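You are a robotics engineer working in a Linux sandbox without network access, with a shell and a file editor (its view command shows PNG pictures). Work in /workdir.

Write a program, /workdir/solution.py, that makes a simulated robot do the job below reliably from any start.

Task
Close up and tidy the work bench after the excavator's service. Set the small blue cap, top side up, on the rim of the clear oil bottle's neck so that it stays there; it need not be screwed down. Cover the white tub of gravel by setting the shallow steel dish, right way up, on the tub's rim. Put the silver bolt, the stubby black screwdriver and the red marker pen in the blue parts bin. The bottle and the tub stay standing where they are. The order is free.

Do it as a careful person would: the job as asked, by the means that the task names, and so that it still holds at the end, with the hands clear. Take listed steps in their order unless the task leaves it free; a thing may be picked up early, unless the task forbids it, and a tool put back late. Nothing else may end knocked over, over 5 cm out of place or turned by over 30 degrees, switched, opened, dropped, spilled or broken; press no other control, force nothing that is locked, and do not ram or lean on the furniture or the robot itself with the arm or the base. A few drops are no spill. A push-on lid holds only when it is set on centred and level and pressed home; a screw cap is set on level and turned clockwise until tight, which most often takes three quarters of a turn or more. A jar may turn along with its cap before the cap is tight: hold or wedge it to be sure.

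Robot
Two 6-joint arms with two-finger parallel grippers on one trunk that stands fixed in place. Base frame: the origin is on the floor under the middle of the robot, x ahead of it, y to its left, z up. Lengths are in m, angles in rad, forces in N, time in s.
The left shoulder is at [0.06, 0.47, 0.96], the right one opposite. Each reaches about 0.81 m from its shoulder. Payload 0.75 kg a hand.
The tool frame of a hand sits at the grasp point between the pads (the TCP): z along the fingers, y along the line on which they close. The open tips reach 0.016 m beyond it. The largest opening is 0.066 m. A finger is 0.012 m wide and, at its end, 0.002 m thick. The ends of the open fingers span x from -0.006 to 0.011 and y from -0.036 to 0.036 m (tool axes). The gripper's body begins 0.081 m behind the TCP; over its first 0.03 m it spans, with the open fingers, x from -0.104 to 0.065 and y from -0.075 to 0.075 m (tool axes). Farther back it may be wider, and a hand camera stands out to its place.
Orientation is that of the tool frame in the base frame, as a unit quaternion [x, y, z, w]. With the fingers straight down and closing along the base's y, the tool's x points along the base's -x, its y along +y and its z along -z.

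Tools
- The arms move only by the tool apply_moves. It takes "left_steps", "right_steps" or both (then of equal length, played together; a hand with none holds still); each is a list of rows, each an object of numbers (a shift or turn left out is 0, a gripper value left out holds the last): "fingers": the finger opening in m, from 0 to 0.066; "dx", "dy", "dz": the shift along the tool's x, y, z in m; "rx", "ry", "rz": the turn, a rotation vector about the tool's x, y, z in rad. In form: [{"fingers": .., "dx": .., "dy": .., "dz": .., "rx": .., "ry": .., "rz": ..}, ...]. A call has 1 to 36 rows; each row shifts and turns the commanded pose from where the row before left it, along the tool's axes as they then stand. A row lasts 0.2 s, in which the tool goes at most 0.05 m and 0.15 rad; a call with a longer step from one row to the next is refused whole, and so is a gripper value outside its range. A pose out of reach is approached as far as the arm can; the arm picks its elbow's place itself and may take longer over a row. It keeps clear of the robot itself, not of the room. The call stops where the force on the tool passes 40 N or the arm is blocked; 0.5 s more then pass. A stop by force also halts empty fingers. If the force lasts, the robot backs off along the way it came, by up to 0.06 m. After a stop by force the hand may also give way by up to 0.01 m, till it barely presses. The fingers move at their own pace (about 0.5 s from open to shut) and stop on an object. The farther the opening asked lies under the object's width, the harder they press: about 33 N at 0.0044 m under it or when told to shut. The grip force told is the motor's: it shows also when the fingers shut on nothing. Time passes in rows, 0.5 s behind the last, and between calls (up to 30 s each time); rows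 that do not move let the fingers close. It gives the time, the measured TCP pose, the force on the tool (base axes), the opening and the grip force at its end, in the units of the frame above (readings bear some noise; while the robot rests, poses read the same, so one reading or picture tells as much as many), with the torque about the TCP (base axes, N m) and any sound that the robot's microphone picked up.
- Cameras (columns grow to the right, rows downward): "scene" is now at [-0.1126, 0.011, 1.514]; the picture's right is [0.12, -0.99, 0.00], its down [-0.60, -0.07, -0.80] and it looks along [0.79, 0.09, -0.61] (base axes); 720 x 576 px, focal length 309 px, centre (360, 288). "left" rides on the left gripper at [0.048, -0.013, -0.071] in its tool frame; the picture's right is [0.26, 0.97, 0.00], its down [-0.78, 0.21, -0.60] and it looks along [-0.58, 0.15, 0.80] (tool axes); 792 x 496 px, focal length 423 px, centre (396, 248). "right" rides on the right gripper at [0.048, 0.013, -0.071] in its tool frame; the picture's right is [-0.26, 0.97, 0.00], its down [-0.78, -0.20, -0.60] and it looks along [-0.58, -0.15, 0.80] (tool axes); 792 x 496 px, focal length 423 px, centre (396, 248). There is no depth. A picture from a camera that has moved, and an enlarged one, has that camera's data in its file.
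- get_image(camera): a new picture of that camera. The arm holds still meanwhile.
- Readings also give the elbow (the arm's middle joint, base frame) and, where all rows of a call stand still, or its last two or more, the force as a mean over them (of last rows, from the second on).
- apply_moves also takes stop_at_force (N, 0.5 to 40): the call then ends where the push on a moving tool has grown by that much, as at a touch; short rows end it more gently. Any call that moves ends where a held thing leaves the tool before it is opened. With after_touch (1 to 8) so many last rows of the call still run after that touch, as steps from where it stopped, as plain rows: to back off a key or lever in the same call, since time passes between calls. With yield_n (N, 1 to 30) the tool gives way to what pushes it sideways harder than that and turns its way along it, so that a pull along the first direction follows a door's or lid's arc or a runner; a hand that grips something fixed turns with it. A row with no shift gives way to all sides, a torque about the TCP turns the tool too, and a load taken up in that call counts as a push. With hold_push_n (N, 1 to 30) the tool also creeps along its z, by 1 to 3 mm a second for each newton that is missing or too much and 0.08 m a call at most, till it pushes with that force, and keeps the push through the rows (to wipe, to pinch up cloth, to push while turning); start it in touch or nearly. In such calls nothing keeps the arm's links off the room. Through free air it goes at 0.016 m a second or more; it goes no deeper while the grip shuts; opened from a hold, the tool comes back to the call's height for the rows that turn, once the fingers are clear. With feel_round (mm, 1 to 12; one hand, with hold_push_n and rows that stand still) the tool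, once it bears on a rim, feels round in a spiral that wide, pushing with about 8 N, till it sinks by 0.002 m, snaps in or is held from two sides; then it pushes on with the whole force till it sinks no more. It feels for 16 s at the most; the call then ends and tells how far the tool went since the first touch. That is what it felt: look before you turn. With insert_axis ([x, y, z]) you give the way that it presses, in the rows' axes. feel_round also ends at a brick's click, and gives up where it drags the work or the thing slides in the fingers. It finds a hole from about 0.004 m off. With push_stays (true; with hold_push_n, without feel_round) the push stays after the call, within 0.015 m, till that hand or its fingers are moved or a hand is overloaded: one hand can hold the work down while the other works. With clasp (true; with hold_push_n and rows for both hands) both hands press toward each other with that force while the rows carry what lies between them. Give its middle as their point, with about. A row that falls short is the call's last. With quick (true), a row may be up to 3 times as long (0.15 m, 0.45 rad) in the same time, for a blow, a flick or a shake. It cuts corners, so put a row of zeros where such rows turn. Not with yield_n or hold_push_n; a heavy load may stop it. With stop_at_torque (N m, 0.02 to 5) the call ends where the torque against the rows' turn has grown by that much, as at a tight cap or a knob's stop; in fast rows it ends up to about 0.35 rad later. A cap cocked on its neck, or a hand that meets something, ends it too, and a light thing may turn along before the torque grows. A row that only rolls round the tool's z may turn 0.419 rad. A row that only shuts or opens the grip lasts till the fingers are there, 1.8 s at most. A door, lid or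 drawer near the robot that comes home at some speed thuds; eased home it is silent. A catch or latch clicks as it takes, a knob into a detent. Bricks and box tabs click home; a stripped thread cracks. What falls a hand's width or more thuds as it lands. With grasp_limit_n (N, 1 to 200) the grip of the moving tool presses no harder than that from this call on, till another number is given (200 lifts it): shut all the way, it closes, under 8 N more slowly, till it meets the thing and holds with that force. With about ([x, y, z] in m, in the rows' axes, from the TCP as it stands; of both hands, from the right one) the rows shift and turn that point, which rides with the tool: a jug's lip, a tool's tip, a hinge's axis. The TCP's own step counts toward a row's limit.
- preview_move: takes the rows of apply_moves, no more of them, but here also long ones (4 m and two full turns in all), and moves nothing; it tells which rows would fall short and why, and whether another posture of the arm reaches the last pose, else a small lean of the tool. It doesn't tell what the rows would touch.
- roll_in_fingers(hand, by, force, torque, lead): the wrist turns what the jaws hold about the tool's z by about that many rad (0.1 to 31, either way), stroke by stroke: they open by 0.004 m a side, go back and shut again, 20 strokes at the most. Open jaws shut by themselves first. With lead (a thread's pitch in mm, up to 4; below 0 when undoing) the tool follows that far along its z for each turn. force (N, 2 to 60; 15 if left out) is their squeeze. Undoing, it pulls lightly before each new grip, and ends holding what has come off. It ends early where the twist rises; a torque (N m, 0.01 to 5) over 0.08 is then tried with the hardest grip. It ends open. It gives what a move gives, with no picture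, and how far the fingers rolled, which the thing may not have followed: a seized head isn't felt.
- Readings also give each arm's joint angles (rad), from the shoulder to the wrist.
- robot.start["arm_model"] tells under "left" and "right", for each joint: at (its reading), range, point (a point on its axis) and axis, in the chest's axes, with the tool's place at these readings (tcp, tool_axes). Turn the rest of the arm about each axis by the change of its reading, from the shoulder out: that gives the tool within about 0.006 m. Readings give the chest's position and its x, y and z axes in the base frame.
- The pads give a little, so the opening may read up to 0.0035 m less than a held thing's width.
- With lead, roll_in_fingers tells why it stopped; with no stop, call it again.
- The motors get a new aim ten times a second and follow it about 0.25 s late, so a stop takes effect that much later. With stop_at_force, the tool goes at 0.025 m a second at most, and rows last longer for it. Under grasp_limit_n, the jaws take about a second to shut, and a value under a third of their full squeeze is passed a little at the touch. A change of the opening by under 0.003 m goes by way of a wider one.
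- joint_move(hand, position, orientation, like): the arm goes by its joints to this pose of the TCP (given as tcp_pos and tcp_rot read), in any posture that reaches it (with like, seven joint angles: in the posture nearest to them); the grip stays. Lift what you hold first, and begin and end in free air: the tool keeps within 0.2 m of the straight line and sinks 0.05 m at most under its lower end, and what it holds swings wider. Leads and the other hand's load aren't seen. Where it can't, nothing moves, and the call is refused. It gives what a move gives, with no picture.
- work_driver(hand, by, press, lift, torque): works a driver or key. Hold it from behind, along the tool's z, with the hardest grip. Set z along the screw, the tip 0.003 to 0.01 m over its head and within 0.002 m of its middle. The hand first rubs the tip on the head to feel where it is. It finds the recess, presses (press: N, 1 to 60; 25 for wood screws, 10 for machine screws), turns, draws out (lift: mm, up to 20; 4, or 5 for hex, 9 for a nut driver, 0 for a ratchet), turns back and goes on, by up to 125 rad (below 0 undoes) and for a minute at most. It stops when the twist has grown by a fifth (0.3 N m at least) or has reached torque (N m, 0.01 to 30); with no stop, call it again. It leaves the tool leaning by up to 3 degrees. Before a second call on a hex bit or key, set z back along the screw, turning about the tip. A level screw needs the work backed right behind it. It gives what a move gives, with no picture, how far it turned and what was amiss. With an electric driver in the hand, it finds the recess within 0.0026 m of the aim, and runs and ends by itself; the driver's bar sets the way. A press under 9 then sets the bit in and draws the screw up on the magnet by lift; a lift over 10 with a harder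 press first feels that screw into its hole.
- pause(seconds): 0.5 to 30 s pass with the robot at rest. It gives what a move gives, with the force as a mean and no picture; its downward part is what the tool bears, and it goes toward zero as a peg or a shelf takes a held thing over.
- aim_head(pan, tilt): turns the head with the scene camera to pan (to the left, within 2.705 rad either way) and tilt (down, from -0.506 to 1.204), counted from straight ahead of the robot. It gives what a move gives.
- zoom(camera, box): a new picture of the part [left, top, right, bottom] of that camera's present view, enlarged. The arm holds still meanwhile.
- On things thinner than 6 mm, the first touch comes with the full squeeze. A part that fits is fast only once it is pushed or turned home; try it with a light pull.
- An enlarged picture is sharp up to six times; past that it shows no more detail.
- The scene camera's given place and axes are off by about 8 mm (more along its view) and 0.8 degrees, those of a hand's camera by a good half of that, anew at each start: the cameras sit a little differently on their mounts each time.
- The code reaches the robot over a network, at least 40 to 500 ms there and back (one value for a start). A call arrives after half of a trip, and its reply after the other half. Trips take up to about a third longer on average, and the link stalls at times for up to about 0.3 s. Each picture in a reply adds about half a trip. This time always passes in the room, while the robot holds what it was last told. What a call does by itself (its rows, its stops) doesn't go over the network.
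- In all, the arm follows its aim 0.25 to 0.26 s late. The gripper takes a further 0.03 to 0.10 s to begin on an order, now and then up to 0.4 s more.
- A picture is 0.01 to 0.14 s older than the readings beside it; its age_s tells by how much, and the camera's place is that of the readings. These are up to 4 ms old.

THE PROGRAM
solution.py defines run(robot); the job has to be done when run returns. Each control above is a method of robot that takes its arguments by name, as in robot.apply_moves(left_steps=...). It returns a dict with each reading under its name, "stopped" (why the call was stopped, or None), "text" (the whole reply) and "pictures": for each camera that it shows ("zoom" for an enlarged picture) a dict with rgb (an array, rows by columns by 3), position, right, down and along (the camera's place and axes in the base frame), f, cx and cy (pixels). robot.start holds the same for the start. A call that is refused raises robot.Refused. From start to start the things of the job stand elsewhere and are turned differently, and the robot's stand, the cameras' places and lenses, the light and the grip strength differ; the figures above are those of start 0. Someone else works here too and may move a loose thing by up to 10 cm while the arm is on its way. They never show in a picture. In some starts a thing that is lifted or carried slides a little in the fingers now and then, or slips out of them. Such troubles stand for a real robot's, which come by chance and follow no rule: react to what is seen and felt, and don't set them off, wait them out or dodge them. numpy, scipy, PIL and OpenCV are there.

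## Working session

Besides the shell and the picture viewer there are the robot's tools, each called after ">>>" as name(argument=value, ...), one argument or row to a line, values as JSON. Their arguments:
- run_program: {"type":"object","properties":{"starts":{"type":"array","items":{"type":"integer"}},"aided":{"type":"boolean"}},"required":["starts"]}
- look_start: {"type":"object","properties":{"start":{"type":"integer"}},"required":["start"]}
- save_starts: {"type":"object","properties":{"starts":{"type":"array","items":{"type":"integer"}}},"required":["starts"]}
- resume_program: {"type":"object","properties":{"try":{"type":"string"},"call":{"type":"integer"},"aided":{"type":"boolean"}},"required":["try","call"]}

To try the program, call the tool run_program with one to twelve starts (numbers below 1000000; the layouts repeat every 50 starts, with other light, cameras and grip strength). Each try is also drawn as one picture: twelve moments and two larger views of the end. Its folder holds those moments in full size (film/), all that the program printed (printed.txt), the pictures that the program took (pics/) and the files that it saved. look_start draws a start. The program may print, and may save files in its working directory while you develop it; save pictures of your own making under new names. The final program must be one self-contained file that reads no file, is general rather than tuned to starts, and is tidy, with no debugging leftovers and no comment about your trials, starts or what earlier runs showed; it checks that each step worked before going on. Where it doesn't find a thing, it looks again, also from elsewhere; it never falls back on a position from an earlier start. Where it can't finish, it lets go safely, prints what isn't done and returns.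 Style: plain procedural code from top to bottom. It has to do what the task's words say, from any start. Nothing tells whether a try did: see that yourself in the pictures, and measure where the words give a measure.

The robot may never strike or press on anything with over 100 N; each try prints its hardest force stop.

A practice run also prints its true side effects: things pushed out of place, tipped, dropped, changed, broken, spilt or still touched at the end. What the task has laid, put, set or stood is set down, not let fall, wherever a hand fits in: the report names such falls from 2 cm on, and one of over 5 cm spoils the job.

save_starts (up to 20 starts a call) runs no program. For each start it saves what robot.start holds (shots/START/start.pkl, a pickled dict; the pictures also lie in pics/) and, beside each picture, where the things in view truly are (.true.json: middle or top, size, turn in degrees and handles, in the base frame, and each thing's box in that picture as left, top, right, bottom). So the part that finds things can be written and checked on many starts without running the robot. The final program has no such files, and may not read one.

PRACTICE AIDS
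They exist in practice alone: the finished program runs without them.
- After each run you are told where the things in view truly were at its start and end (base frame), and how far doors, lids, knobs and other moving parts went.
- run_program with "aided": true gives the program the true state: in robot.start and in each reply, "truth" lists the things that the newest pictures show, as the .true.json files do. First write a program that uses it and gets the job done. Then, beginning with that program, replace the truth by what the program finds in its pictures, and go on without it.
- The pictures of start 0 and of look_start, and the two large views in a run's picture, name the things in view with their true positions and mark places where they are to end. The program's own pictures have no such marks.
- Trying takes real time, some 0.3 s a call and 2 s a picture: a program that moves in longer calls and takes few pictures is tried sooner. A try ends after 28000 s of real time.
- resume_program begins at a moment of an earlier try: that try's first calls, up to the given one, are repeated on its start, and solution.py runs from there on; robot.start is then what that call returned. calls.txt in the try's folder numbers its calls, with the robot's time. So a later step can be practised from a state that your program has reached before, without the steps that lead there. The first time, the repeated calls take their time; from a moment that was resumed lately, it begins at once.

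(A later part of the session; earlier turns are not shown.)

```bash
cd /workdir/dev; cat parts/00_head.py parts/10_geometry.py parts/20_arm.py
```

```text
"""Close up and tidy the work bench: cap on the bottle, dish on the tub, small things in the bin.

Poses are 4 x 4 matrices in the base frame; most helpers also take whole arrays of them.
"""
from itertools import product
from types import SimpleNamespace

import cv2
import numpy as np
from scipy import ndimage
from scipy.optimize import least_squares
from scipy.spatial import ConvexHull
from scipy.spatial.transform import Rotation

X, Y, Z = 0, 1, 2
HANDS = ("left", "right")
BENCH = 0.9
BENCH_SPAN = ((0.15, 0.85), (-0.75, 0.75))


class Setback(Exception):
    """A step did not go as planned; the text says how."""


# ---------------------------------------------------------------- geometry

def shift(x=0.0, y=0.0, z=0.0):
    offset = np.stack(np.broadcast_arrays(x, y, z), -1)
    pose = np.tile(np.eye(4), offset.shape[:-1] + (1, 1))
    pose[..., :3, 3] = offset
    return pose


def spin(axis, angle):
    i, j = (axis + 1) % 3, (axis + 2) % 3
    pose = np.tile(np.eye(4), np.shape(angle) + (1, 1))
    pose[..., i, i] = pose[..., j, j] = np.cos(angle)
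    pose[..., j, i] = np.sin(angle)
    pose[..., i, j] = -np.sin(angle)
    return pose


def make_pose(position, rotation):
    pose = shift(*np.moveaxis(np.asarray(position, float), -1, 0))
    pose[..., :3, :3] = rotation.as_matrix()
    return pose


def nudge(step):
    """The pose that shifts by step[:3] and turns by the rotation vector step[3:]."""
    step = np.asarray(step, float)
    return make_pose(step[..., :3], Rotation.from_rotvec(step[..., 3:]))


def step_between(start, end):
    """The inverse of nudge: what leads from one pose to the other, in the first one's axes."""
    change = np.linalg.inv(start) @ end
    return np.concatenate([change[..., :3, 3], Rotation.from_matrix(change[..., :3, :3]).as_rotvec()], -1)


def carried(pose, points):
    return points @ np.swapaxes(pose[..., :3, :3], -1, -2) + pose[..., None, :3, 3]


def length(vectors):
    return np.sqrt(np.sum(np.square(vectors), -1))


def lattice(*axes):
    return np.stack(np.meshgrid(*axes, indexing="ij"), -1)


def project(view, points):
    local = (points - view.pose[:3, 3]) @ view.pose[:3, :3]
    return view.centre + view.f * local[..., :2] / np.maximum(local[..., 2:], 1e-4)


def sight(view, pixels):
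    """The directions of pixels in the camera's own axes."""
    slope = (pixels - view.centre) / view.f
    return np.concatenate([slope, np.ones_like(slope[..., :1])], -1)


def meet_level(camera, directions, height):
    """Where lines of sight from a camera pose meet the level plane at this height."""
    origin = camera[..., None, :3, 3]
    along = carried(camera, directions) - origin
    return origin + along * (height - origin[..., 2:]) / np.minimum(along[..., 2:], -1e-3)


def sample(image, pixels):
    """An image's values at a list or a table of pixels; zero outside it."""
    pixels = np.clip(pixels, -9, 9999).astype(np.float32)
    if pixels.ndim == 2:
        return ndimage.map_coordinates(image, pixels.T[::-1], order=1)
    return cv2.remap(image, pixels[..., 0], pixels[..., 1], cv2.INTER_LINEAR)


def in_frame(view, pixels, margin=2):
    size = np.array(view.rgb.shape[1::-1])
    return np.all((pixels > margin) & (pixels < size - 1 - margin), -1)


# ---------------------------------------------------------------- the arms

SHOULDER = {"left": (0.06, 0.47, 0.96), "right": (0.06, -0.47, 0.96)}
UPPER_ARM, FOREARM, WRIST_TO_TCP = 0.30585, 0.300, 0.1997
JOINT_LOW = np.array([-1.6, -1.2, 0.0, -2.0, 0.3, -2.92])
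JOINT_HIGH = np.array([1.6, 1.36, 2.6, 2.0, 2.1, 2.92])
LEAST_BEND = 0.32
DOWN = spin(Y, np.pi)
FULL_GAP = 0.066
JOINT_SAG = np.array([0, 0.01, 0.005, 0, 0, 0])


def arm_frames(hand, joints):
    """The poses of the elbow, the wrist and the tool."""
    waist, shoulder, elbow, twist, bend, roll = np.moveaxis(joints, -1, 0)
    upper = shift(*SHOULDER[hand]) @ spin(Z, waist) @ spin(Y, shoulder) @ shift(z=UPPER_ARM)
    fore = upper @ spin(Y, elbow) @ shift(z=FOREARM)
    return upper, fore, fore @ spin(Z, twist) @ spin(Y, bend) @ spin(Z, roll) @ shift(z=WRIST_TO_TCP)


def wrist_offset(hand, tool):
    return tool[..., :3, 3] - WRIST_TO_TCP * tool[..., :3, Z] - SHOULDER[hand]


def arm_joints(hand, tool, least_bend=0.0):
    """The joint angles, elbow up, that bring the tool to this pose or as near as they can."""
    wrist = wrist_offset(hand, tool)
    cosine = (length(wrist) ** 2 - UPPER_ARM ** 2 - FOREARM ** 2) / (2 * UPPER_ARM * FOREARM)
    elbow = np.arccos(np.clip(cosine, -1, np.cos(least_bend)))
    shoulder = (np.arctan2(length(wrist[..., :2]), wrist[..., Z])
                - np.arctan2(FOREARM * np.sin(elbow), UPPER_ARM + FOREARM * np.cos(elbow)))
    waist = np.arctan2(wrist[..., Y], wrist[..., X])
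    rest = spin(Y, -shoulder - elbow) @ spin(Z, -waist) @ tool
    return np.stack([waist, shoulder, elbow, np.arctan2(rest[..., 1, 2], rest[..., 0, 2]),
                     np.arccos(np.clip(rest[..., 2, 2], -1, 1)),
                     np.arctan2(rest[..., 2, 1], -rest[..., 2, 0])], -1)


def true_tool(arm, joints):
    """Where the tool really is at these joint readings, by the arm's calibrated errors."""
    return shift(*arm.error[6:9]) @ arm_frames(arm.hand, joints + arm.error[:6])[2]


def joints_for(arm, tool):
    """The joint readings at which the tool really is at this pose. The elbow is never stretched out."""
    return arm_joints(arm.hand, shift(*-arm.error[6:9]) @ tool, LEAST_BEND) - arm.error[:6]


def tool_now(arm):
    return true_tool(arm, arm.joints)


def read_tool(reply, hand):
    return make_pose(reply[hand + "_tcp_pos"], Rotation.from_quat(reply[hand + "_tcp_rot"]))


def new_arm(hand, start):
    tool = read_tool(start, hand)
    joints = arm_joints(hand, tool)
    return SimpleNamespace(hand=hand, joints=joints, command=joints,
                           gap=start[hand + "_finger_gap"], error=np.zeros(15), sightings=[],
                           mount=np.linalg.inv(tool) @ new_view(start["pictures"][hand]).pose,
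                           bench=None, load=None, load_pose=None)


def play(world, arm, rows):
    """Send rows to one arm and take in the readings."""
    try:
        reply = world.robot.apply_moves(**{arm.hand + "_steps": rows})
    except world.robot.Refused as refusal:
        raise Setback(f"a move of the {arm.hand} arm was refused: {refusal}") from refusal
    arm.joints = arm_joints(arm.hand, read_tool(reply, arm.hand))
    arm.gap = reply[arm.hand + "_finger_gap"]
    if reply["stopped"]:
        arm.command = arm.joints
        raise Setback(f"the {arm.hand} arm was stopped: {reply['stopped']}")


def slack(joints):
    """How far friction lets each joint trail its command; at the shoulder this grows with the reach."""
    reach = UPPER_ARM * np.sin(joints[1]) + FOREARM * np.sin(joints[1] + joints[2])
    return np.array([2, 2 + 34 * reach, 6, 2, 2, 2]) / 1000


def rows_along(hand, commands, speed):
    """Evenly paced rows for apply_moves that lead through these joint commands."""
    tools = arm_frames(hand, commands)[2]
    steps = step_between(tools[:-1], tools[1:])
    sizes = [length(steps[:, :3]), 0.35 * length(steps[:, 3:]), 0.3 * length(np.diff(commands, axis=0))]
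    travel = np.r_[0, np.cumsum(np.max(sizes, 0) + 1e-9)]
    count = int(travel[-1] / (0.2 * speed)) + 1
    shares = np.ones(count) if count < 4 else np.r_[0.3, 0.7, np.ones(count - 2), 0.7, 0.3]
    marks = np.r_[0, np.cumsum(shares)] * travel[-1] / count
    tools = arm_frames(hand, np.stack([np.interp(marks, travel, column) for column in commands.T], -1))[2]
    return [dict(zip(("dx", "dy", "dz", "rx", "ry", "rz"), step))
            for step in step_between(tools[:-1], tools[1:]).tolist()]


def follow(world, arm, path, speed):
    """Move through these joint readings, leading each joint by its slack in its way of turning."""
    commands, heading = [arm.command], np.zeros(6)
    turned_at = farthest = arm.joints
    for joints in path:
        turning = (np.abs(joints - farthest) > 0.001) & (np.sign(joints - farthest) != heading)
        heading = np.where(turning, np.sign(joints - farthest), heading)
        turned_at = np.where(turning, farthest, turned_at)
        farthest = np.where((joints - farthest) * heading > 0, joints, farthest)
        commands.append(np.where(heading == 0, arm.command, joints - JOINT_SAG + heading * slack(joints)))
    rows = rows_along(arm.hand, np.array(commands), speed)
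    for first in range(0, len(rows), 36):
        play(world, arm, rows[first:first + 36])
    # Moves are relative, so the command that the robot really holds is inferred from the readings.
    lead, limit = commands[-1] + JOINT_SAG - arm.joints, slack(arm.joints)
    sliding = (arm.joints - turned_at) * heading > 0.003
    lead = np.where(sliding, 0.25 * lead + 0.75 * heading * limit, np.clip(lead, -limit, limit))
    arm.command = arm.joints - JOINT_SAG + lead


def straight(arm, start, end):
    """The joint readings along a straight line between two tool poses."""
    step = step_between(start, end)
    count = int(max(length(step[:3]) / 0.006, length(step[3:]) / 0.04)) + 1
    return joints_for(arm, start @ nudge(np.linspace(0, 1, count + 1)[1:, None] * step))


def move_straight(world, arm, tool, speed=0.05):
    follow(world, arm, straight(arm, tool_now(arm), tool), speed)


def settle(world, arm, tool, within):
    """Bring the tool to a pose close by and correct it until the readings agree, but never force it."""
    corrected = 0.0
    for attempt in range(6):
        miss = step_between(tool_now(arm), tool)
        if corrected > 0.008 or (length(miss[:3]) < within * (1 + attempt / 8) and length(miss[3:]) < 0.03):
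            return
        corrected += length(miss[:3]) * (attempt > 0)
        move_straight(world, arm, tool)


def set_fingers(world, arm, gap):
    play(world, arm, [{"fingers": float(gap)}])
```

```bash
cd /workdir/dev; cat parts/80_job.py
```

```text
# ---------------------------------------------------------------- the job

# For each kind of site: how high over its end pose a thing is checked and let go, and how exactly.
HEIGHTS = {"bin": (0.004, 0.0, 0.003), "bench": (0.012, 0.0, 0.002), "tub": (0.018, 0.001, 0.002),
           "bottle": (CAP_HOLLOW + 0.012, CAP_HOLLOW + 0.001, 0.0008)}


def approach(world, arm, name, aim, ignore):
    """Go to the tool pose that aim gives, stopping on the way to look at a thing and to aim anew."""
    halt = BIN_HEIGHT if name == "bin" else 0.08
    for _ in range(10):
        goal = aim()
        if apart(tool_now(arm), goal) < 0.009:
            return
        path = route(world, arm, goal, ignore)
        left = length(true_tool(arm, path)[:, :3, 3] - goal[:3, 3])
        if left.max() > halt + 0.04:
            follow(world, arm, path[:np.flatnonzero(left > halt)[-1] + 1], 0.16)
        else:
            follow(world, arm, path, 0.07)
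            settle(world, arm, goal, 0.004)
        look(world, arm, name)
    raise Setback(f"the {arm.hand} hand does not get to the {name}")


def holds(plan):
    return max(plan.grip.width - 0.007, 0.002) < plan.arm.gap < plan.grip.width + 0.006


def check_grip(plan):
    if not holds(plan):
        raise Setback(f"the {plan.name} is not in the fingers")


def pick_up(world, plan):
    arm, name = plan.arm, plan.name
    under = bases_under(world, name)

    def aim():
        tool = world.things[name] @ plan.tool
        if visit_strains(world, arm, name, plan.grip, tool[None], ignore=under).max() > plan.limit:
            raise Setback(f"the {name} has to be gripped in another way")
        return tool

    set_fingers(world, arm, open_gap(plan.grip))
    approach(world, arm, name, lambda: backed_off(aim()), [name, *under])
    settle(world, arm, backed_off(aim()), 0.003)
    move_straight(world, arm, backed_off(aim(), 0.003))
    look(world, arm, name)
    if apart(tool_now(arm), aim()) > 0.012:
        raise Setback(f"the {name} is not between the fingers")
    settle(world, arm, aim(), 0.0012 if name in ("bolt", "cap") else 0.002)
    set_fingers(world, arm, 0.0)
    check_grip(plan)
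    arm.load, arm.load_pose = name, np.linalg.inv(tool_now(arm)) @ world.things[name] @ plan.tool @ plan.held
    move_straight(world, arm, shift(z=0.025) @ tool_now(arm))
    check_grip(plan)


def let_go(world, plan):
    """Open the fingers and take the hand away."""
    arm, name = plan.arm, plan.name
    if arm.load:
        world.things[name] = tool_now(arm) @ arm.load_pose
        bases, flat = bases_under(world, name), laid_down(world, name, world.things[name][None])
        if bases:
            world.things[name] = seat_of(world, bases[0])
        elif room_to_lie(world, name, flat) > -0.002:
            world.things[name] = flat[0]
        if not holds(plan):
            world.lost.add(name)
    set_fingers(world, arm, open_gap(plan.grip))
    arm.load = None
    if lowest_point(arm, tool_now(arm)) < BENCH + 0.21:
        move_straight(world, arm, backed_off(tool_now(arm)))


def set_down(world, plan):
    arm, name = plan.arm, plan.name
    hover, release, within = HEIGHTS[plan.site]

    def aim(height):
        check_grip(plan)
        return shift(z=height) @ adapt_ending(world, plan) @ np.linalg.inv(arm.load_pose)

    watched = name if plan.site == "bench" else plan.site
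    look(world, arm, watched)
    approach(world, arm, watched, lambda: aim(hover), [plan.site] * (plan.site in SEAT_HEIGHT))
    if plan.site == "bottle":
        settle(world, arm, aim(release + 0.003), 0.0015)
        look(world, arm, watched)
    settle(world, arm, aim(release), within)
    check_grip(plan)
    if plan.site == "bottle":
        move_straight(world, arm, shift(z=-0.0055) @ tool_now(arm), 0.015)
    let_go(world, plan)
    rise(world, arm, 0.025, [name])
    look(world, arm, name)
    if plan.site != "bench" and not is_done(world, name):
        raise Setback(f"the {name} did not stay where it was put")


def lower_and_let_go(world, plan):
    """The last resort: set the load down on whatever is under it."""
    arm = plan.arm
    lowest = carried(tool_now(arm) @ arm.load_pose, HULLS[plan.name])[:, Z].min()
    drop = min(lowest, lowest_point(arm, tool_now(arm))) - support(world, tool_now(arm)[None, :3, 3])[0]
    attempt(move_straight, world, arm, shift(z=-drop) @ tool_now(arm), 0.03)
    let_go(world, plan)


def attempt(step, *arguments):
    """Take a step; say whether it went through."""
    try:
        step(*arguments)
    except Setback as setback:
        print(f"Setback: {setback}.")
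        return False
    return True


def carry_out(world, plan):
    """Move one thing. Whatever happens, the hand ends empty."""
    arm = plan.arm
    for other in world.arms.values():
        if other is not arm:
            park(world, other)
    done = attempt(pick_up, world, plan)
    for site in (plan.site, plan.site, "bench", "bench"):
        if arm.load and holds(plan) and site not in world.lost:
            plan.site = site
            if not done:
                attempt(rise, world, arm, 0.02)
            done = attempt(set_down, world, plan)
    if arm.load and holds(plan):
        lower_and_let_go(world, plan)
    elif not done:
        let_go(world, plan)


def take_stock(world):
    """With the arms out of the way, check on every thing and search for those that are not to be seen."""
    for arm in world.arms.values():
        park(world, arm)
    views = [bench_view(world)]
    for name in LOOKS:
        if name not in world.lost:
            track(world, name, views, False)
    doubted = [name for name in LOOKS if name in world.lost or merit(world, name, views, world.things[name])[0] < -0.15]
    if doubted:
        views = tour(world, SURVEY[1::2])
        for name in doubted:
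            if name in world.things:
                track(world, name, views, True)
            if name in world.lost or merit(world, name, views, world.things[name])[0] < 0:
                search(world, name, views, 0.15 if name in world.lost else 0.4)


def next_plan(world, tries):
    for limit, (name, base) in product((1.03, 1.3), GOALS.items()):
        if tries[name] < 6 and not is_done(world, name) and not {name, base} & world.lost:
            plan = plan_move(world, name, limit)
            if plan:
                tries[name] += 1
                return plan
    return None


def tidy_bench(world):
    views = survey(world)
    for name in LOOKS:
        search(world, name, views)
    if not world.things:
        raise Setback("none of the things is to be seen")
    world.free_area = ConvexHull(np.vstack([carried(pose, HULLS[name])[:, :2] for name, pose in world.things.items()]))
    tries, sought, checked = dict.fromkeys(GOALS, 0), set(), False
    while True:
        plan = None if world.lost - sought else next_plan(world, tries)
        if plan:
            attempt(carry_out, world, plan)
            checked = False
        elif checked:
            return
        else:
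            attempt(take_stock, world)
            sought, checked = set(world.lost), True


def run(robot):
    world = SimpleNamespace(robot=robot, arms={hand: new_arm(hand, robot.start) for hand in HANDS},
                            scene_given=None, scene_error=np.zeros(6), things={}, lost=set(LOOKS), second_legs={},
                            random=np.random.default_rng(0))
    attempt(tidy_bench, world)
    for name, base in GOALS.items():
        if not is_done(world, name):
            print(f"Not done: the {name} is not {'in' if base == 'bin' else 'on'} the {base}.")
```

```bash
cd /workdir/dev; cat parts/30_calib.py parts/40_shapes.py
```

```text
# ---------------------------------------------------------------- cameras and calibration
# The given places of the cameras and the arms' readings are off by up to centimetres. The cloudy
# pattern of the bench top is matched between the scene camera and the hand cameras, and those
# errors are solved for.

MAP_STEP = 0.0015
MAP_GRID = lattice(np.arange(0.15, 0.95, MAP_STEP), np.arange(-0.85, 0.85, MAP_STEP), BENCH)[:, :, 0]
PATCH = 12
MATCHES_KEPT = 48
SCENE_SPREAD = np.repeat([0.008, 0.014], 3)
# An arm's errors: six joint offsets, the shift of its base, the shift and turn of its camera.
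ARM_SPREAD = np.r_[0.012, 0.006, 0.006, np.repeat([0.035, 0.005], 3), 0.003, 0.003, 0.008, np.full(3, 0.006)]


def new_view(picture):
    axes = np.array([picture["right"], picture["down"], picture["along"]], float).T
    return SimpleNamespace(rgb=picture["rgb"], f=picture["f"], arm=None, bench=None,
                           centre=np.array([picture["cx"], picture["cy"]]) - 0.5,
                           pose=make_pose(picture["position"], Rotation.from_matrix(axes)))


def scene_camera(world):
    return world.scene_given @ nudge(world.scene_error)


def hand_camera(arm, joints):
    return true_tool(arm, joints) @ arm.mount @ nudge(arm.error[9:])


def shows_bench(view, points):
    near = length(points - view.pose[:3, 3]) < 3.5 * (view.pose[2, 3] - BENCH)
    return near & in_frame(view, project(view, points))


def bench_pattern(view, grid):
    """The fine pattern of the bare bench top at the grid's points, and where the view shows it."""
    bare = shows_bench(view, grid)
    blur = max(0.4 * view.f * MAP_STEP / np.median(length(grid[bare] - view.pose[:3, 3])), 0.3)
    colour = np.log(sample(cv2.GaussianBlur(view.rgb.astype(np.float32), (0, 0), blur), project(view, grid)) + 5)
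    light = colour.mean(-1)
    slope = np.hypot(*np.gradient(cv2.GaussianBlur(light, (0, 0), 1.0)))
    bare &= (light > np.log(50)) & (light < np.log(250)) & (slope < 0.02)
    bare &= np.abs(colour[..., 2] - colour[..., 0] - 0.1) < 0.35
    bare = cv2.erode(bare.astype(np.float32), np.ones((5, 5)))

    def local_mean(values, size):
        return cv2.GaussianBlur(values * bare, (0, 0), size) / (cv2.GaussianBlur(bare, (0, 0), size) + 1e-6)

    pattern = (local_mean(light, 0.8) - local_mean(light, 3)) * bare
    return pattern / (np.sqrt(local_mean(pattern ** 2, 5)) + 1e-3), bare


def peak_offset(before, peak, after):
    return 0.5 * (before - after) / np.minimum(before - 2 * peak + after, -1e-9)


def mapped_to_bench(world, points):
    """The map is drawn by the scene camera's given pose; this is where its points really lie."""
    return meet_level(scene_camera(world), carried(np.linalg.inv(world.scene_given), points), BENCH)


def match_bench(world, view, reach):
    """Lines of sight of a hand view, each with the point of the bench map that it shows."""
    shown = np.argwhere(shows_bench(view, mapped_to_bench(world, MAP_GRID[::8, ::8]))) * 8
    if len(shown) < 60:
        return None
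    low, high = shown.min(0), shown.max(0)
    grid = mapped_to_bench(world, MAP_GRID[low[0]:high[0] + 1, low[1]:high[1] + 1])
    pattern, bare = bench_pattern(view, grid)
    bench_map = np.pad(world.bench_map, reach)[low[0]:, low[1]:]
    stride = int(np.clip(np.sqrt(bare.sum() / 350), 5, 20))
    cover = cv2.blur(bare, (2 * PATCH, 2 * PATCH))[PATCH:-PATCH:stride, PATCH:-PATCH:stride]
    cells, found = [], []
    for i, j in np.argwhere(cover > 0.65) * stride:
        patch = pattern[i:i + 2 * PATCH, j:j + 2 * PATCH]
        area = bench_map[i:i + 2 * (PATCH + reach), j:j + 2 * (PATCH + reach)]
        score = cv2.matchTemplate(area, patch, cv2.TM_CCORR) / (np.sum(patch ** 2) + 1e-6)
        a, b = np.unravel_index(score.argmax(), score.shape)
        if score[a, b] > 0.3 and 0 < min(a, b) and max(a, b) < 2 * reach:
            cells.append((i + PATCH, j + PATCH))
            found.append((i + PATCH - reach + a + peak_offset(*score[a - 1:a + 2, b]),
                          j + PATCH - reach + b + peak_offset(*score[a, b - 1:b + 2])))
    if len(cells) < 20:
        return None
    cells, found = np.array(cells), np.array(found)
    agree = np.flatnonzero(cv2.findHomography(cells.astype(float), found, cv2.RANSAC, 1.5, maxIters=5000)[1])
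    if len(agree) < max(20, (0.5 if reach < PATCH else 0.12) * len(cells)):
        return None
    kept = agree[np.linspace(0, len(agree) - 1, MATCHES_KEPT).astype(int)]
    return SimpleNamespace(joints=view.joints, weight=min(np.sqrt(len(agree)) * stride / 140, 1),
                           directions=sight(view, project(view, grid[tuple(cells[kept].T)])),
                           points=MAP_GRID[low[0], low[1], :2] + found[kept] * MAP_STEP)


def calibrate(world, arms, with_scene=False):
    """Fit the errors of these arms, and maybe of the scene camera, to all bench matches so far."""
    data = [{key: np.array([vars(seen)[key] for seen in arm.sightings])
             for key in ("joints", "directions", "points", "weight")} for arm in arms]
    spread = np.concatenate([ARM_SPREAD] * len(arms) + [SCENE_SPREAD] * with_scene)

    def misfit(scaled):
        errors = scaled * spread
        if with_scene:
            world.scene_error = errors[-6:]
        parts = [scaled]
        for index, (arm, seen) in enumerate(zip(arms, data)):
            arm.error = errors[15 * index:15 * index + 15]
            points = meet_level(hand_camera(arm, seen["joints"]), seen["directions"], BENCH)
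            mapped = meet_level(world.scene_given, carried(np.linalg.inv(scene_camera(world)), points), BENCH)
            miss = (mapped[..., :2] - seen["points"]) / 0.001
            tamed = miss / (1 + length(miss)[..., None] ** 2) ** 0.25
            parts.append((tamed * seen["weight"][:, None, None]).ravel())
        return np.concatenate(parts)

    start = np.concatenate([arm.error for arm in arms] + [world.scene_error] * with_scene)
    misfit(least_squares(misfit, start / spread, ftol=1e-4, max_nfev=25).x)


def register(world, view, reach):
    """Match a hand view to the bench map and refine its arm's calibration by it."""
    view.pose = hand_camera(view.arm, view.joints)
    seen = match_bench(world, view, reach)
    if seen is not None:
        view.arm.sightings = [old for old in view.arm.sightings if old.joints is not view.joints] + [seen]
        calibrate(world, [view.arm])
        view.pose = hand_camera(view.arm, view.joints)


def bench_colour(view, usual=None):
    """The logarithm of the bench top's colour in this view. A camera's tint stays, its exposure varies."""
    points = MAP_GRID[100:400:4, 150:-150:4]
    colours = np.log(sample(view.rgb, project(view, points))[shows_bench(view, points)] + 8.0)
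    if usual is None:
        return np.median(colours[(np.ptp(colours, axis=1) < 0.45) & (colours.mean(1) > 4.2)], 0)
    excess = colours - usual
    excess = excess[(np.ptp(excess, axis=1) < 0.07) & (excess.mean(1) > -0.5)]
    return usual + (np.median(excess) if len(excess) > 100 else 0)


def postures(world):
    return {hand: (arm.joints, arm.gap) for hand, arm in world.arms.items()}


def hand_view(world, arm):
    view = new_view(world.robot.get_image(camera=arm.hand)["pictures"][arm.hand])
    view.joints = arm.joints = arm_joints(arm.hand, view.pose @ np.linalg.inv(arm.mount))
    view.arm, view.postures, view.pose = arm, postures(world), hand_camera(arm, view.joints)
    return view


def scene_view(world, box):
    view = new_view(world.robot.zoom(camera="scene", box=[float(side) for side in box])["pictures"]["zoom"])
    if world.scene_given is None:
        world.scene_given = view.pose
    view.postures, view.pose = postures(world), scene_camera(world)
    return view


def scene_close_up(world, points):
    """The scene camera's picture, enlarged as far as it still shows all these points."""
    whole = new_view(world.robot.start["pictures"]["scene"])
    whole.pose, size = scene_camera(world), np.array(whole.rgb.shape[1::-1])
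    pixels = project(whole, points)
    half = size / 2 * np.clip(np.max(np.ptp(pixels, axis=0) / size), 1 / 6, 1)
    middle = np.clip((pixels.min(0) + pixels.max(0)) / 2, half, size - half)
    return scene_view(world, np.r_[middle - half, middle + half])


def bench_view(world):
    """The whole bench from the scene camera, put together from six enlarged pictures."""
    rows, columns = world.robot.start["pictures"]["scene"]["rgb"].shape[:2]
    width, height = columns / 3, rows / 3
    tiles = [[scene_view(world, (i * width, (j + 0.5) * height, (i + 1) * width, (j + 1.5) * height))
              for i in range(3)] for j in range(2)]
    view = tiles[0][0]
    view.rgb = np.vstack([np.hstack([tile.rgb for tile in row]) for row in tiles])
    return view


# ---------------------------------------------------------------- shapes and clearances
# A thing's frame has z up. It lies in the middle of the underside, or for the three long things
# in the middle of the axis, with x along it.

CAP_RADIUS, CAP_HEIGHT, CAP_HOLLOW = 0.017, 0.016, 0.01
DISH_RADIUS, DISH_HEIGHT, DISH_FOOT, DISH_FLARE = 0.0747, 0.042, 0.01, 0.35
TUB_RADIUS, TUB_HEIGHT = 0.05825, 0.085
BOTTLE_HEIGHT = 0.188
BIN_HALF, BIN_HEIGHT, BIN_FRONT, BIN_FLOOR = np.array([0.117, 0.075]), 0.125, 0.064, 0.005
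# Upright prisms: middle along x, half length, half width, corner radius, top.
PRISMS = {"cap": [(0, CAP_RADIUS, CAP_RADIUS, CAP_RADIUS, CAP_HEIGHT)],
          "dish": [(0, DISH_RADIUS, DISH_RADIUS, DISH_RADIUS, DISH_HEIGHT)],
          "tub": [(0, TUB_RADIUS, TUB_RADIUS, TUB_RADIUS, TUB_HEIGHT)],
          "bottle": [(0, 0.034, 0.034, 0.034, 0.16), (0, 0.017, 0.017, 0.017, BOTTLE_HEIGHT)],
          "bin": [(0, *BIN_HALF, 0.003, BIN_HEIGHT)],
          "marker": [(0, 0.0675, 0.009, 0.003, 0.009)],
          "screwdriver": [(0.02, 0.0275, 0.004, 0.003, 0.003), (-0.0215, 0.0265, 0.018, 0.008, 0.017)],
          "bolt": [(0, 0.029, 0.007, 0.003, 0.008)]}
GOALS = {"marker": "bin", "screwdriver": "bin", "bolt": "bin", "dish": "tub", "cap": "bottle"}
SEAT_HEIGHT = {"tub": TUB_HEIGHT - DISH_FOOT, "bottle": BOTTLE_HEIGHT - CAP_HOLLOW}
# How far a cover may lie aside of its seat, above it and tilted.
SEAT_TOLERANCE = {"cap": (0.004, 0.006, 0.14), "dish": (0.013, 0.006, 0.09)}
ROUND = ("cap", "dish", "tub", "bottle")
# How the long things lie on a level surface.
RESTING = {"marker": shift(z=0.009), "screwdriver": shift(z=0.013) @ spin(Y, 0.11), "bolt": shift(z=0.0073) @ spin(Y, 0.065)}


def ring(radius, height, count=24):
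    return spin(Z, np.linspace(0, 2 * np.pi, count, endpoint=False))[:, :3, X] * radius + [0, 0, height]


def rod(*sections):
    """Points round an axis along x, from pairs of place and radius."""
    places, radii = np.transpose(sections)
    between = np.union1d(places, np.arange(places[0], places[-1] - 0.007, 0.014))
    return np.vstack([ring(np.interp(place, places, radii), place, 8)[:, ::-1] for place in between])


def block(low, high, step=0.02):
    axes = [np.linspace(a, b, int(np.ceil((b - a) / step - 0.4)) + 1) for a, b in zip(low, high)]
    return lattice(*axes).reshape(-1, 3)


HULLS = {"cap": np.vstack([ring(CAP_RADIUS, 0, 8), ring(CAP_RADIUS, CAP_HEIGHT, 8)]),
         "dish": np.vstack([ring(0.045, 0, 12), ring(0.065, DISH_FOOT), ring(DISH_RADIUS, DISH_HEIGHT)]),
         "tub": np.vstack([ring(0.05, 0), ring(TUB_RADIUS, TUB_HEIGHT)]),
         "bottle": np.vstack([ring(0.033, 0), ring(0.033, 0.13), ring(0.014, BOTTLE_HEIGHT)]),
         "bin": block((*-BIN_HALF, 0), (*BIN_HALF, BIN_HEIGHT), 0.1),
         "marker": rod((-0.0675, 0.0085), (0.0675, 0.009)),
         "screwdriver": rod((-0.0475, 0.012), (-0.04, 0.017), (-0.02, 0.017), (0.004, 0.014), (0.0475, 0.003)),
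         "bolt": rod((-0.029, 0.009), (-0.022, 0.009), (0.029, 0.005))}
BIN_WALLS = [block((x, y, 0), (x + 0.077, y, BIN_HEIGHT), 0.1) for x in (-0.116, -0.039, 0.039) for y in (-0.073, 0.073)]
BIN_WALLS += [block((x, -0.073, 0), (x, 0.073, top), 0.1) for x, top in ((-0.115, BIN_HEIGHT), (0.112, BIN_FRONT))]
PAD_MIDDLE, TIP = 0.0025, 0.016
FINGER = np.array([(x, y, z) for z in (TIP, 0.003, -0.012, -0.027, -0.042, -0.058)
                   for x in (np.interp(z, (-0.05, TIP), (-0.029, -0.004)), np.interp(z, (-0.05, TIP), (0.033, 0.009)))
                   for y in (0, np.interp(z, (-0.04, TIP), (0.027, 0.003)))])
HAND_PARTS = [block((-0.03, -0.075, -0.1), (0.03, 0.075, -0.073)),
              block((0.043, -0.03, -0.095), (0.065, 0.03, -0.068)),
              block((-0.104, -0.024, -0.141), (-0.052, 0.024, -0.1)),
              block((-0.028, -0.028, -0.22), (0.028, 0.028, -0.125), 0.045)]
LINK = np.vstack([ring(0.04, height, 4) for height in np.linspace(0.06 - FOREARM, 0, 6)])


def hand_points(gap):
    finger = FINGER + [0, gap / 2, 0]
    return np.vstack([finger, finger * [1, -1, 1], *HAND_PARTS])


def resting(name):
    return RESTING.get(name, np.eye(4))


def over_bin(world, poses):
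    if "bin" not in world.things:
        return np.zeros(poses.shape[:-2], bool)
    local = carried(np.linalg.inv(world.things["bin"]), poses[..., None, :3, 3])[..., 0, :2]
    return np.all(np.abs(local) < BIN_HALF, -1)


def edge_distance(beside, above):
    return np.sqrt(np.maximum(beside, 0) ** 2 + np.maximum(above, 0) ** 2) + np.minimum(np.maximum(beside, above), 0)


def clearance(world, points, ignore, over):
    """The least distance of each row of points from the things; below zero inside one of them.

    The bin counts as solid, except for the rows that are over it: for those, all round it is wall."""
    points = np.moveaxis(points, -1, 0).astype(np.float32)
    low, high = points.min(1).T, points.max(1).T
    least = np.full(points.shape[1], 0.05)
    for name, pose in world.things.items():
        hull = carried(pose, HULLS[name])
        near = np.all((low < hull.max(0) + 0.05) & (high > hull.min(0) - 0.05), 1)
        if name in ignore or not near.any():
            continue
        back = np.linalg.inv(pose).astype(np.float32)
        x, y, z = np.tensordot(back[:3, :3], points[..., near], 1) + back[:3, 3, None, None]
        for middle, half_length, half_width, radius, top in np.float32(PRISMS[name]):
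            beside = edge_distance(np.abs(x - middle) - half_length + radius, np.abs(y) - half_width + radius) - radius
            if name == "bin":
                inward = np.minimum(half_length - 0.005 + x, half_width - 0.005 - np.abs(y))
                beside = np.where(over[:, None], inward - 0.02 * np.maximum(top - z, 0), beside)
                front = edge_distance(half_length - 0.012 - x, z - BIN_FRONT - 0.003)
                least = np.minimum(least, np.where(over, front.min(1), least))
            least = np.minimum(least, edge_distance(beside, z - top).min(1))
    return least


def strains(world, arm, tools, gap, load=None, load_poses=None, ignore=(), room=0.02):
    """How hard each tool pose is in several respects: 0 is at ease, 1 is the limit."""
    joints = joints_for(arm, tools)
    reach = length(wrist_offset(arm.hand, shift(*-arm.error[6:9]) @ tools))
    points = np.concatenate([carried(tools, hand_points(gap)), carried(arm_frames(arm.hand, joints)[1], LINK)], 1)
    ignore, over = (load, *ignore), over_bin(world, tools)
    terms = [np.interp(reach, (0.54, 0.584, 0.593, 0.598, 1.6), (0, 1, 1.03, 1.3, 40)),
             1 - np.minimum(joints - JOINT_LOW, JOINT_HIGH - joints).min(-1) / 0.15,
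             1 - (clearance(world, points, ignore, over) - 0.003) / room,
             1 - (points[:, 2 * len(FINGER):, Z].min(-1) - BENCH - 0.025) / 0.03]
    if load:
        terms.append(1 - clearance(world, carried(tools @ load_poses, HULLS[load]), ignore, over) / (0.6 * room))
    return np.maximum(np.stack(terms, -1), 0)


def cost_of(terms):
    return np.sum(np.minimum(terms, 1) ** 2 + 40 * np.maximum(terms - 1, 0), -1)
```

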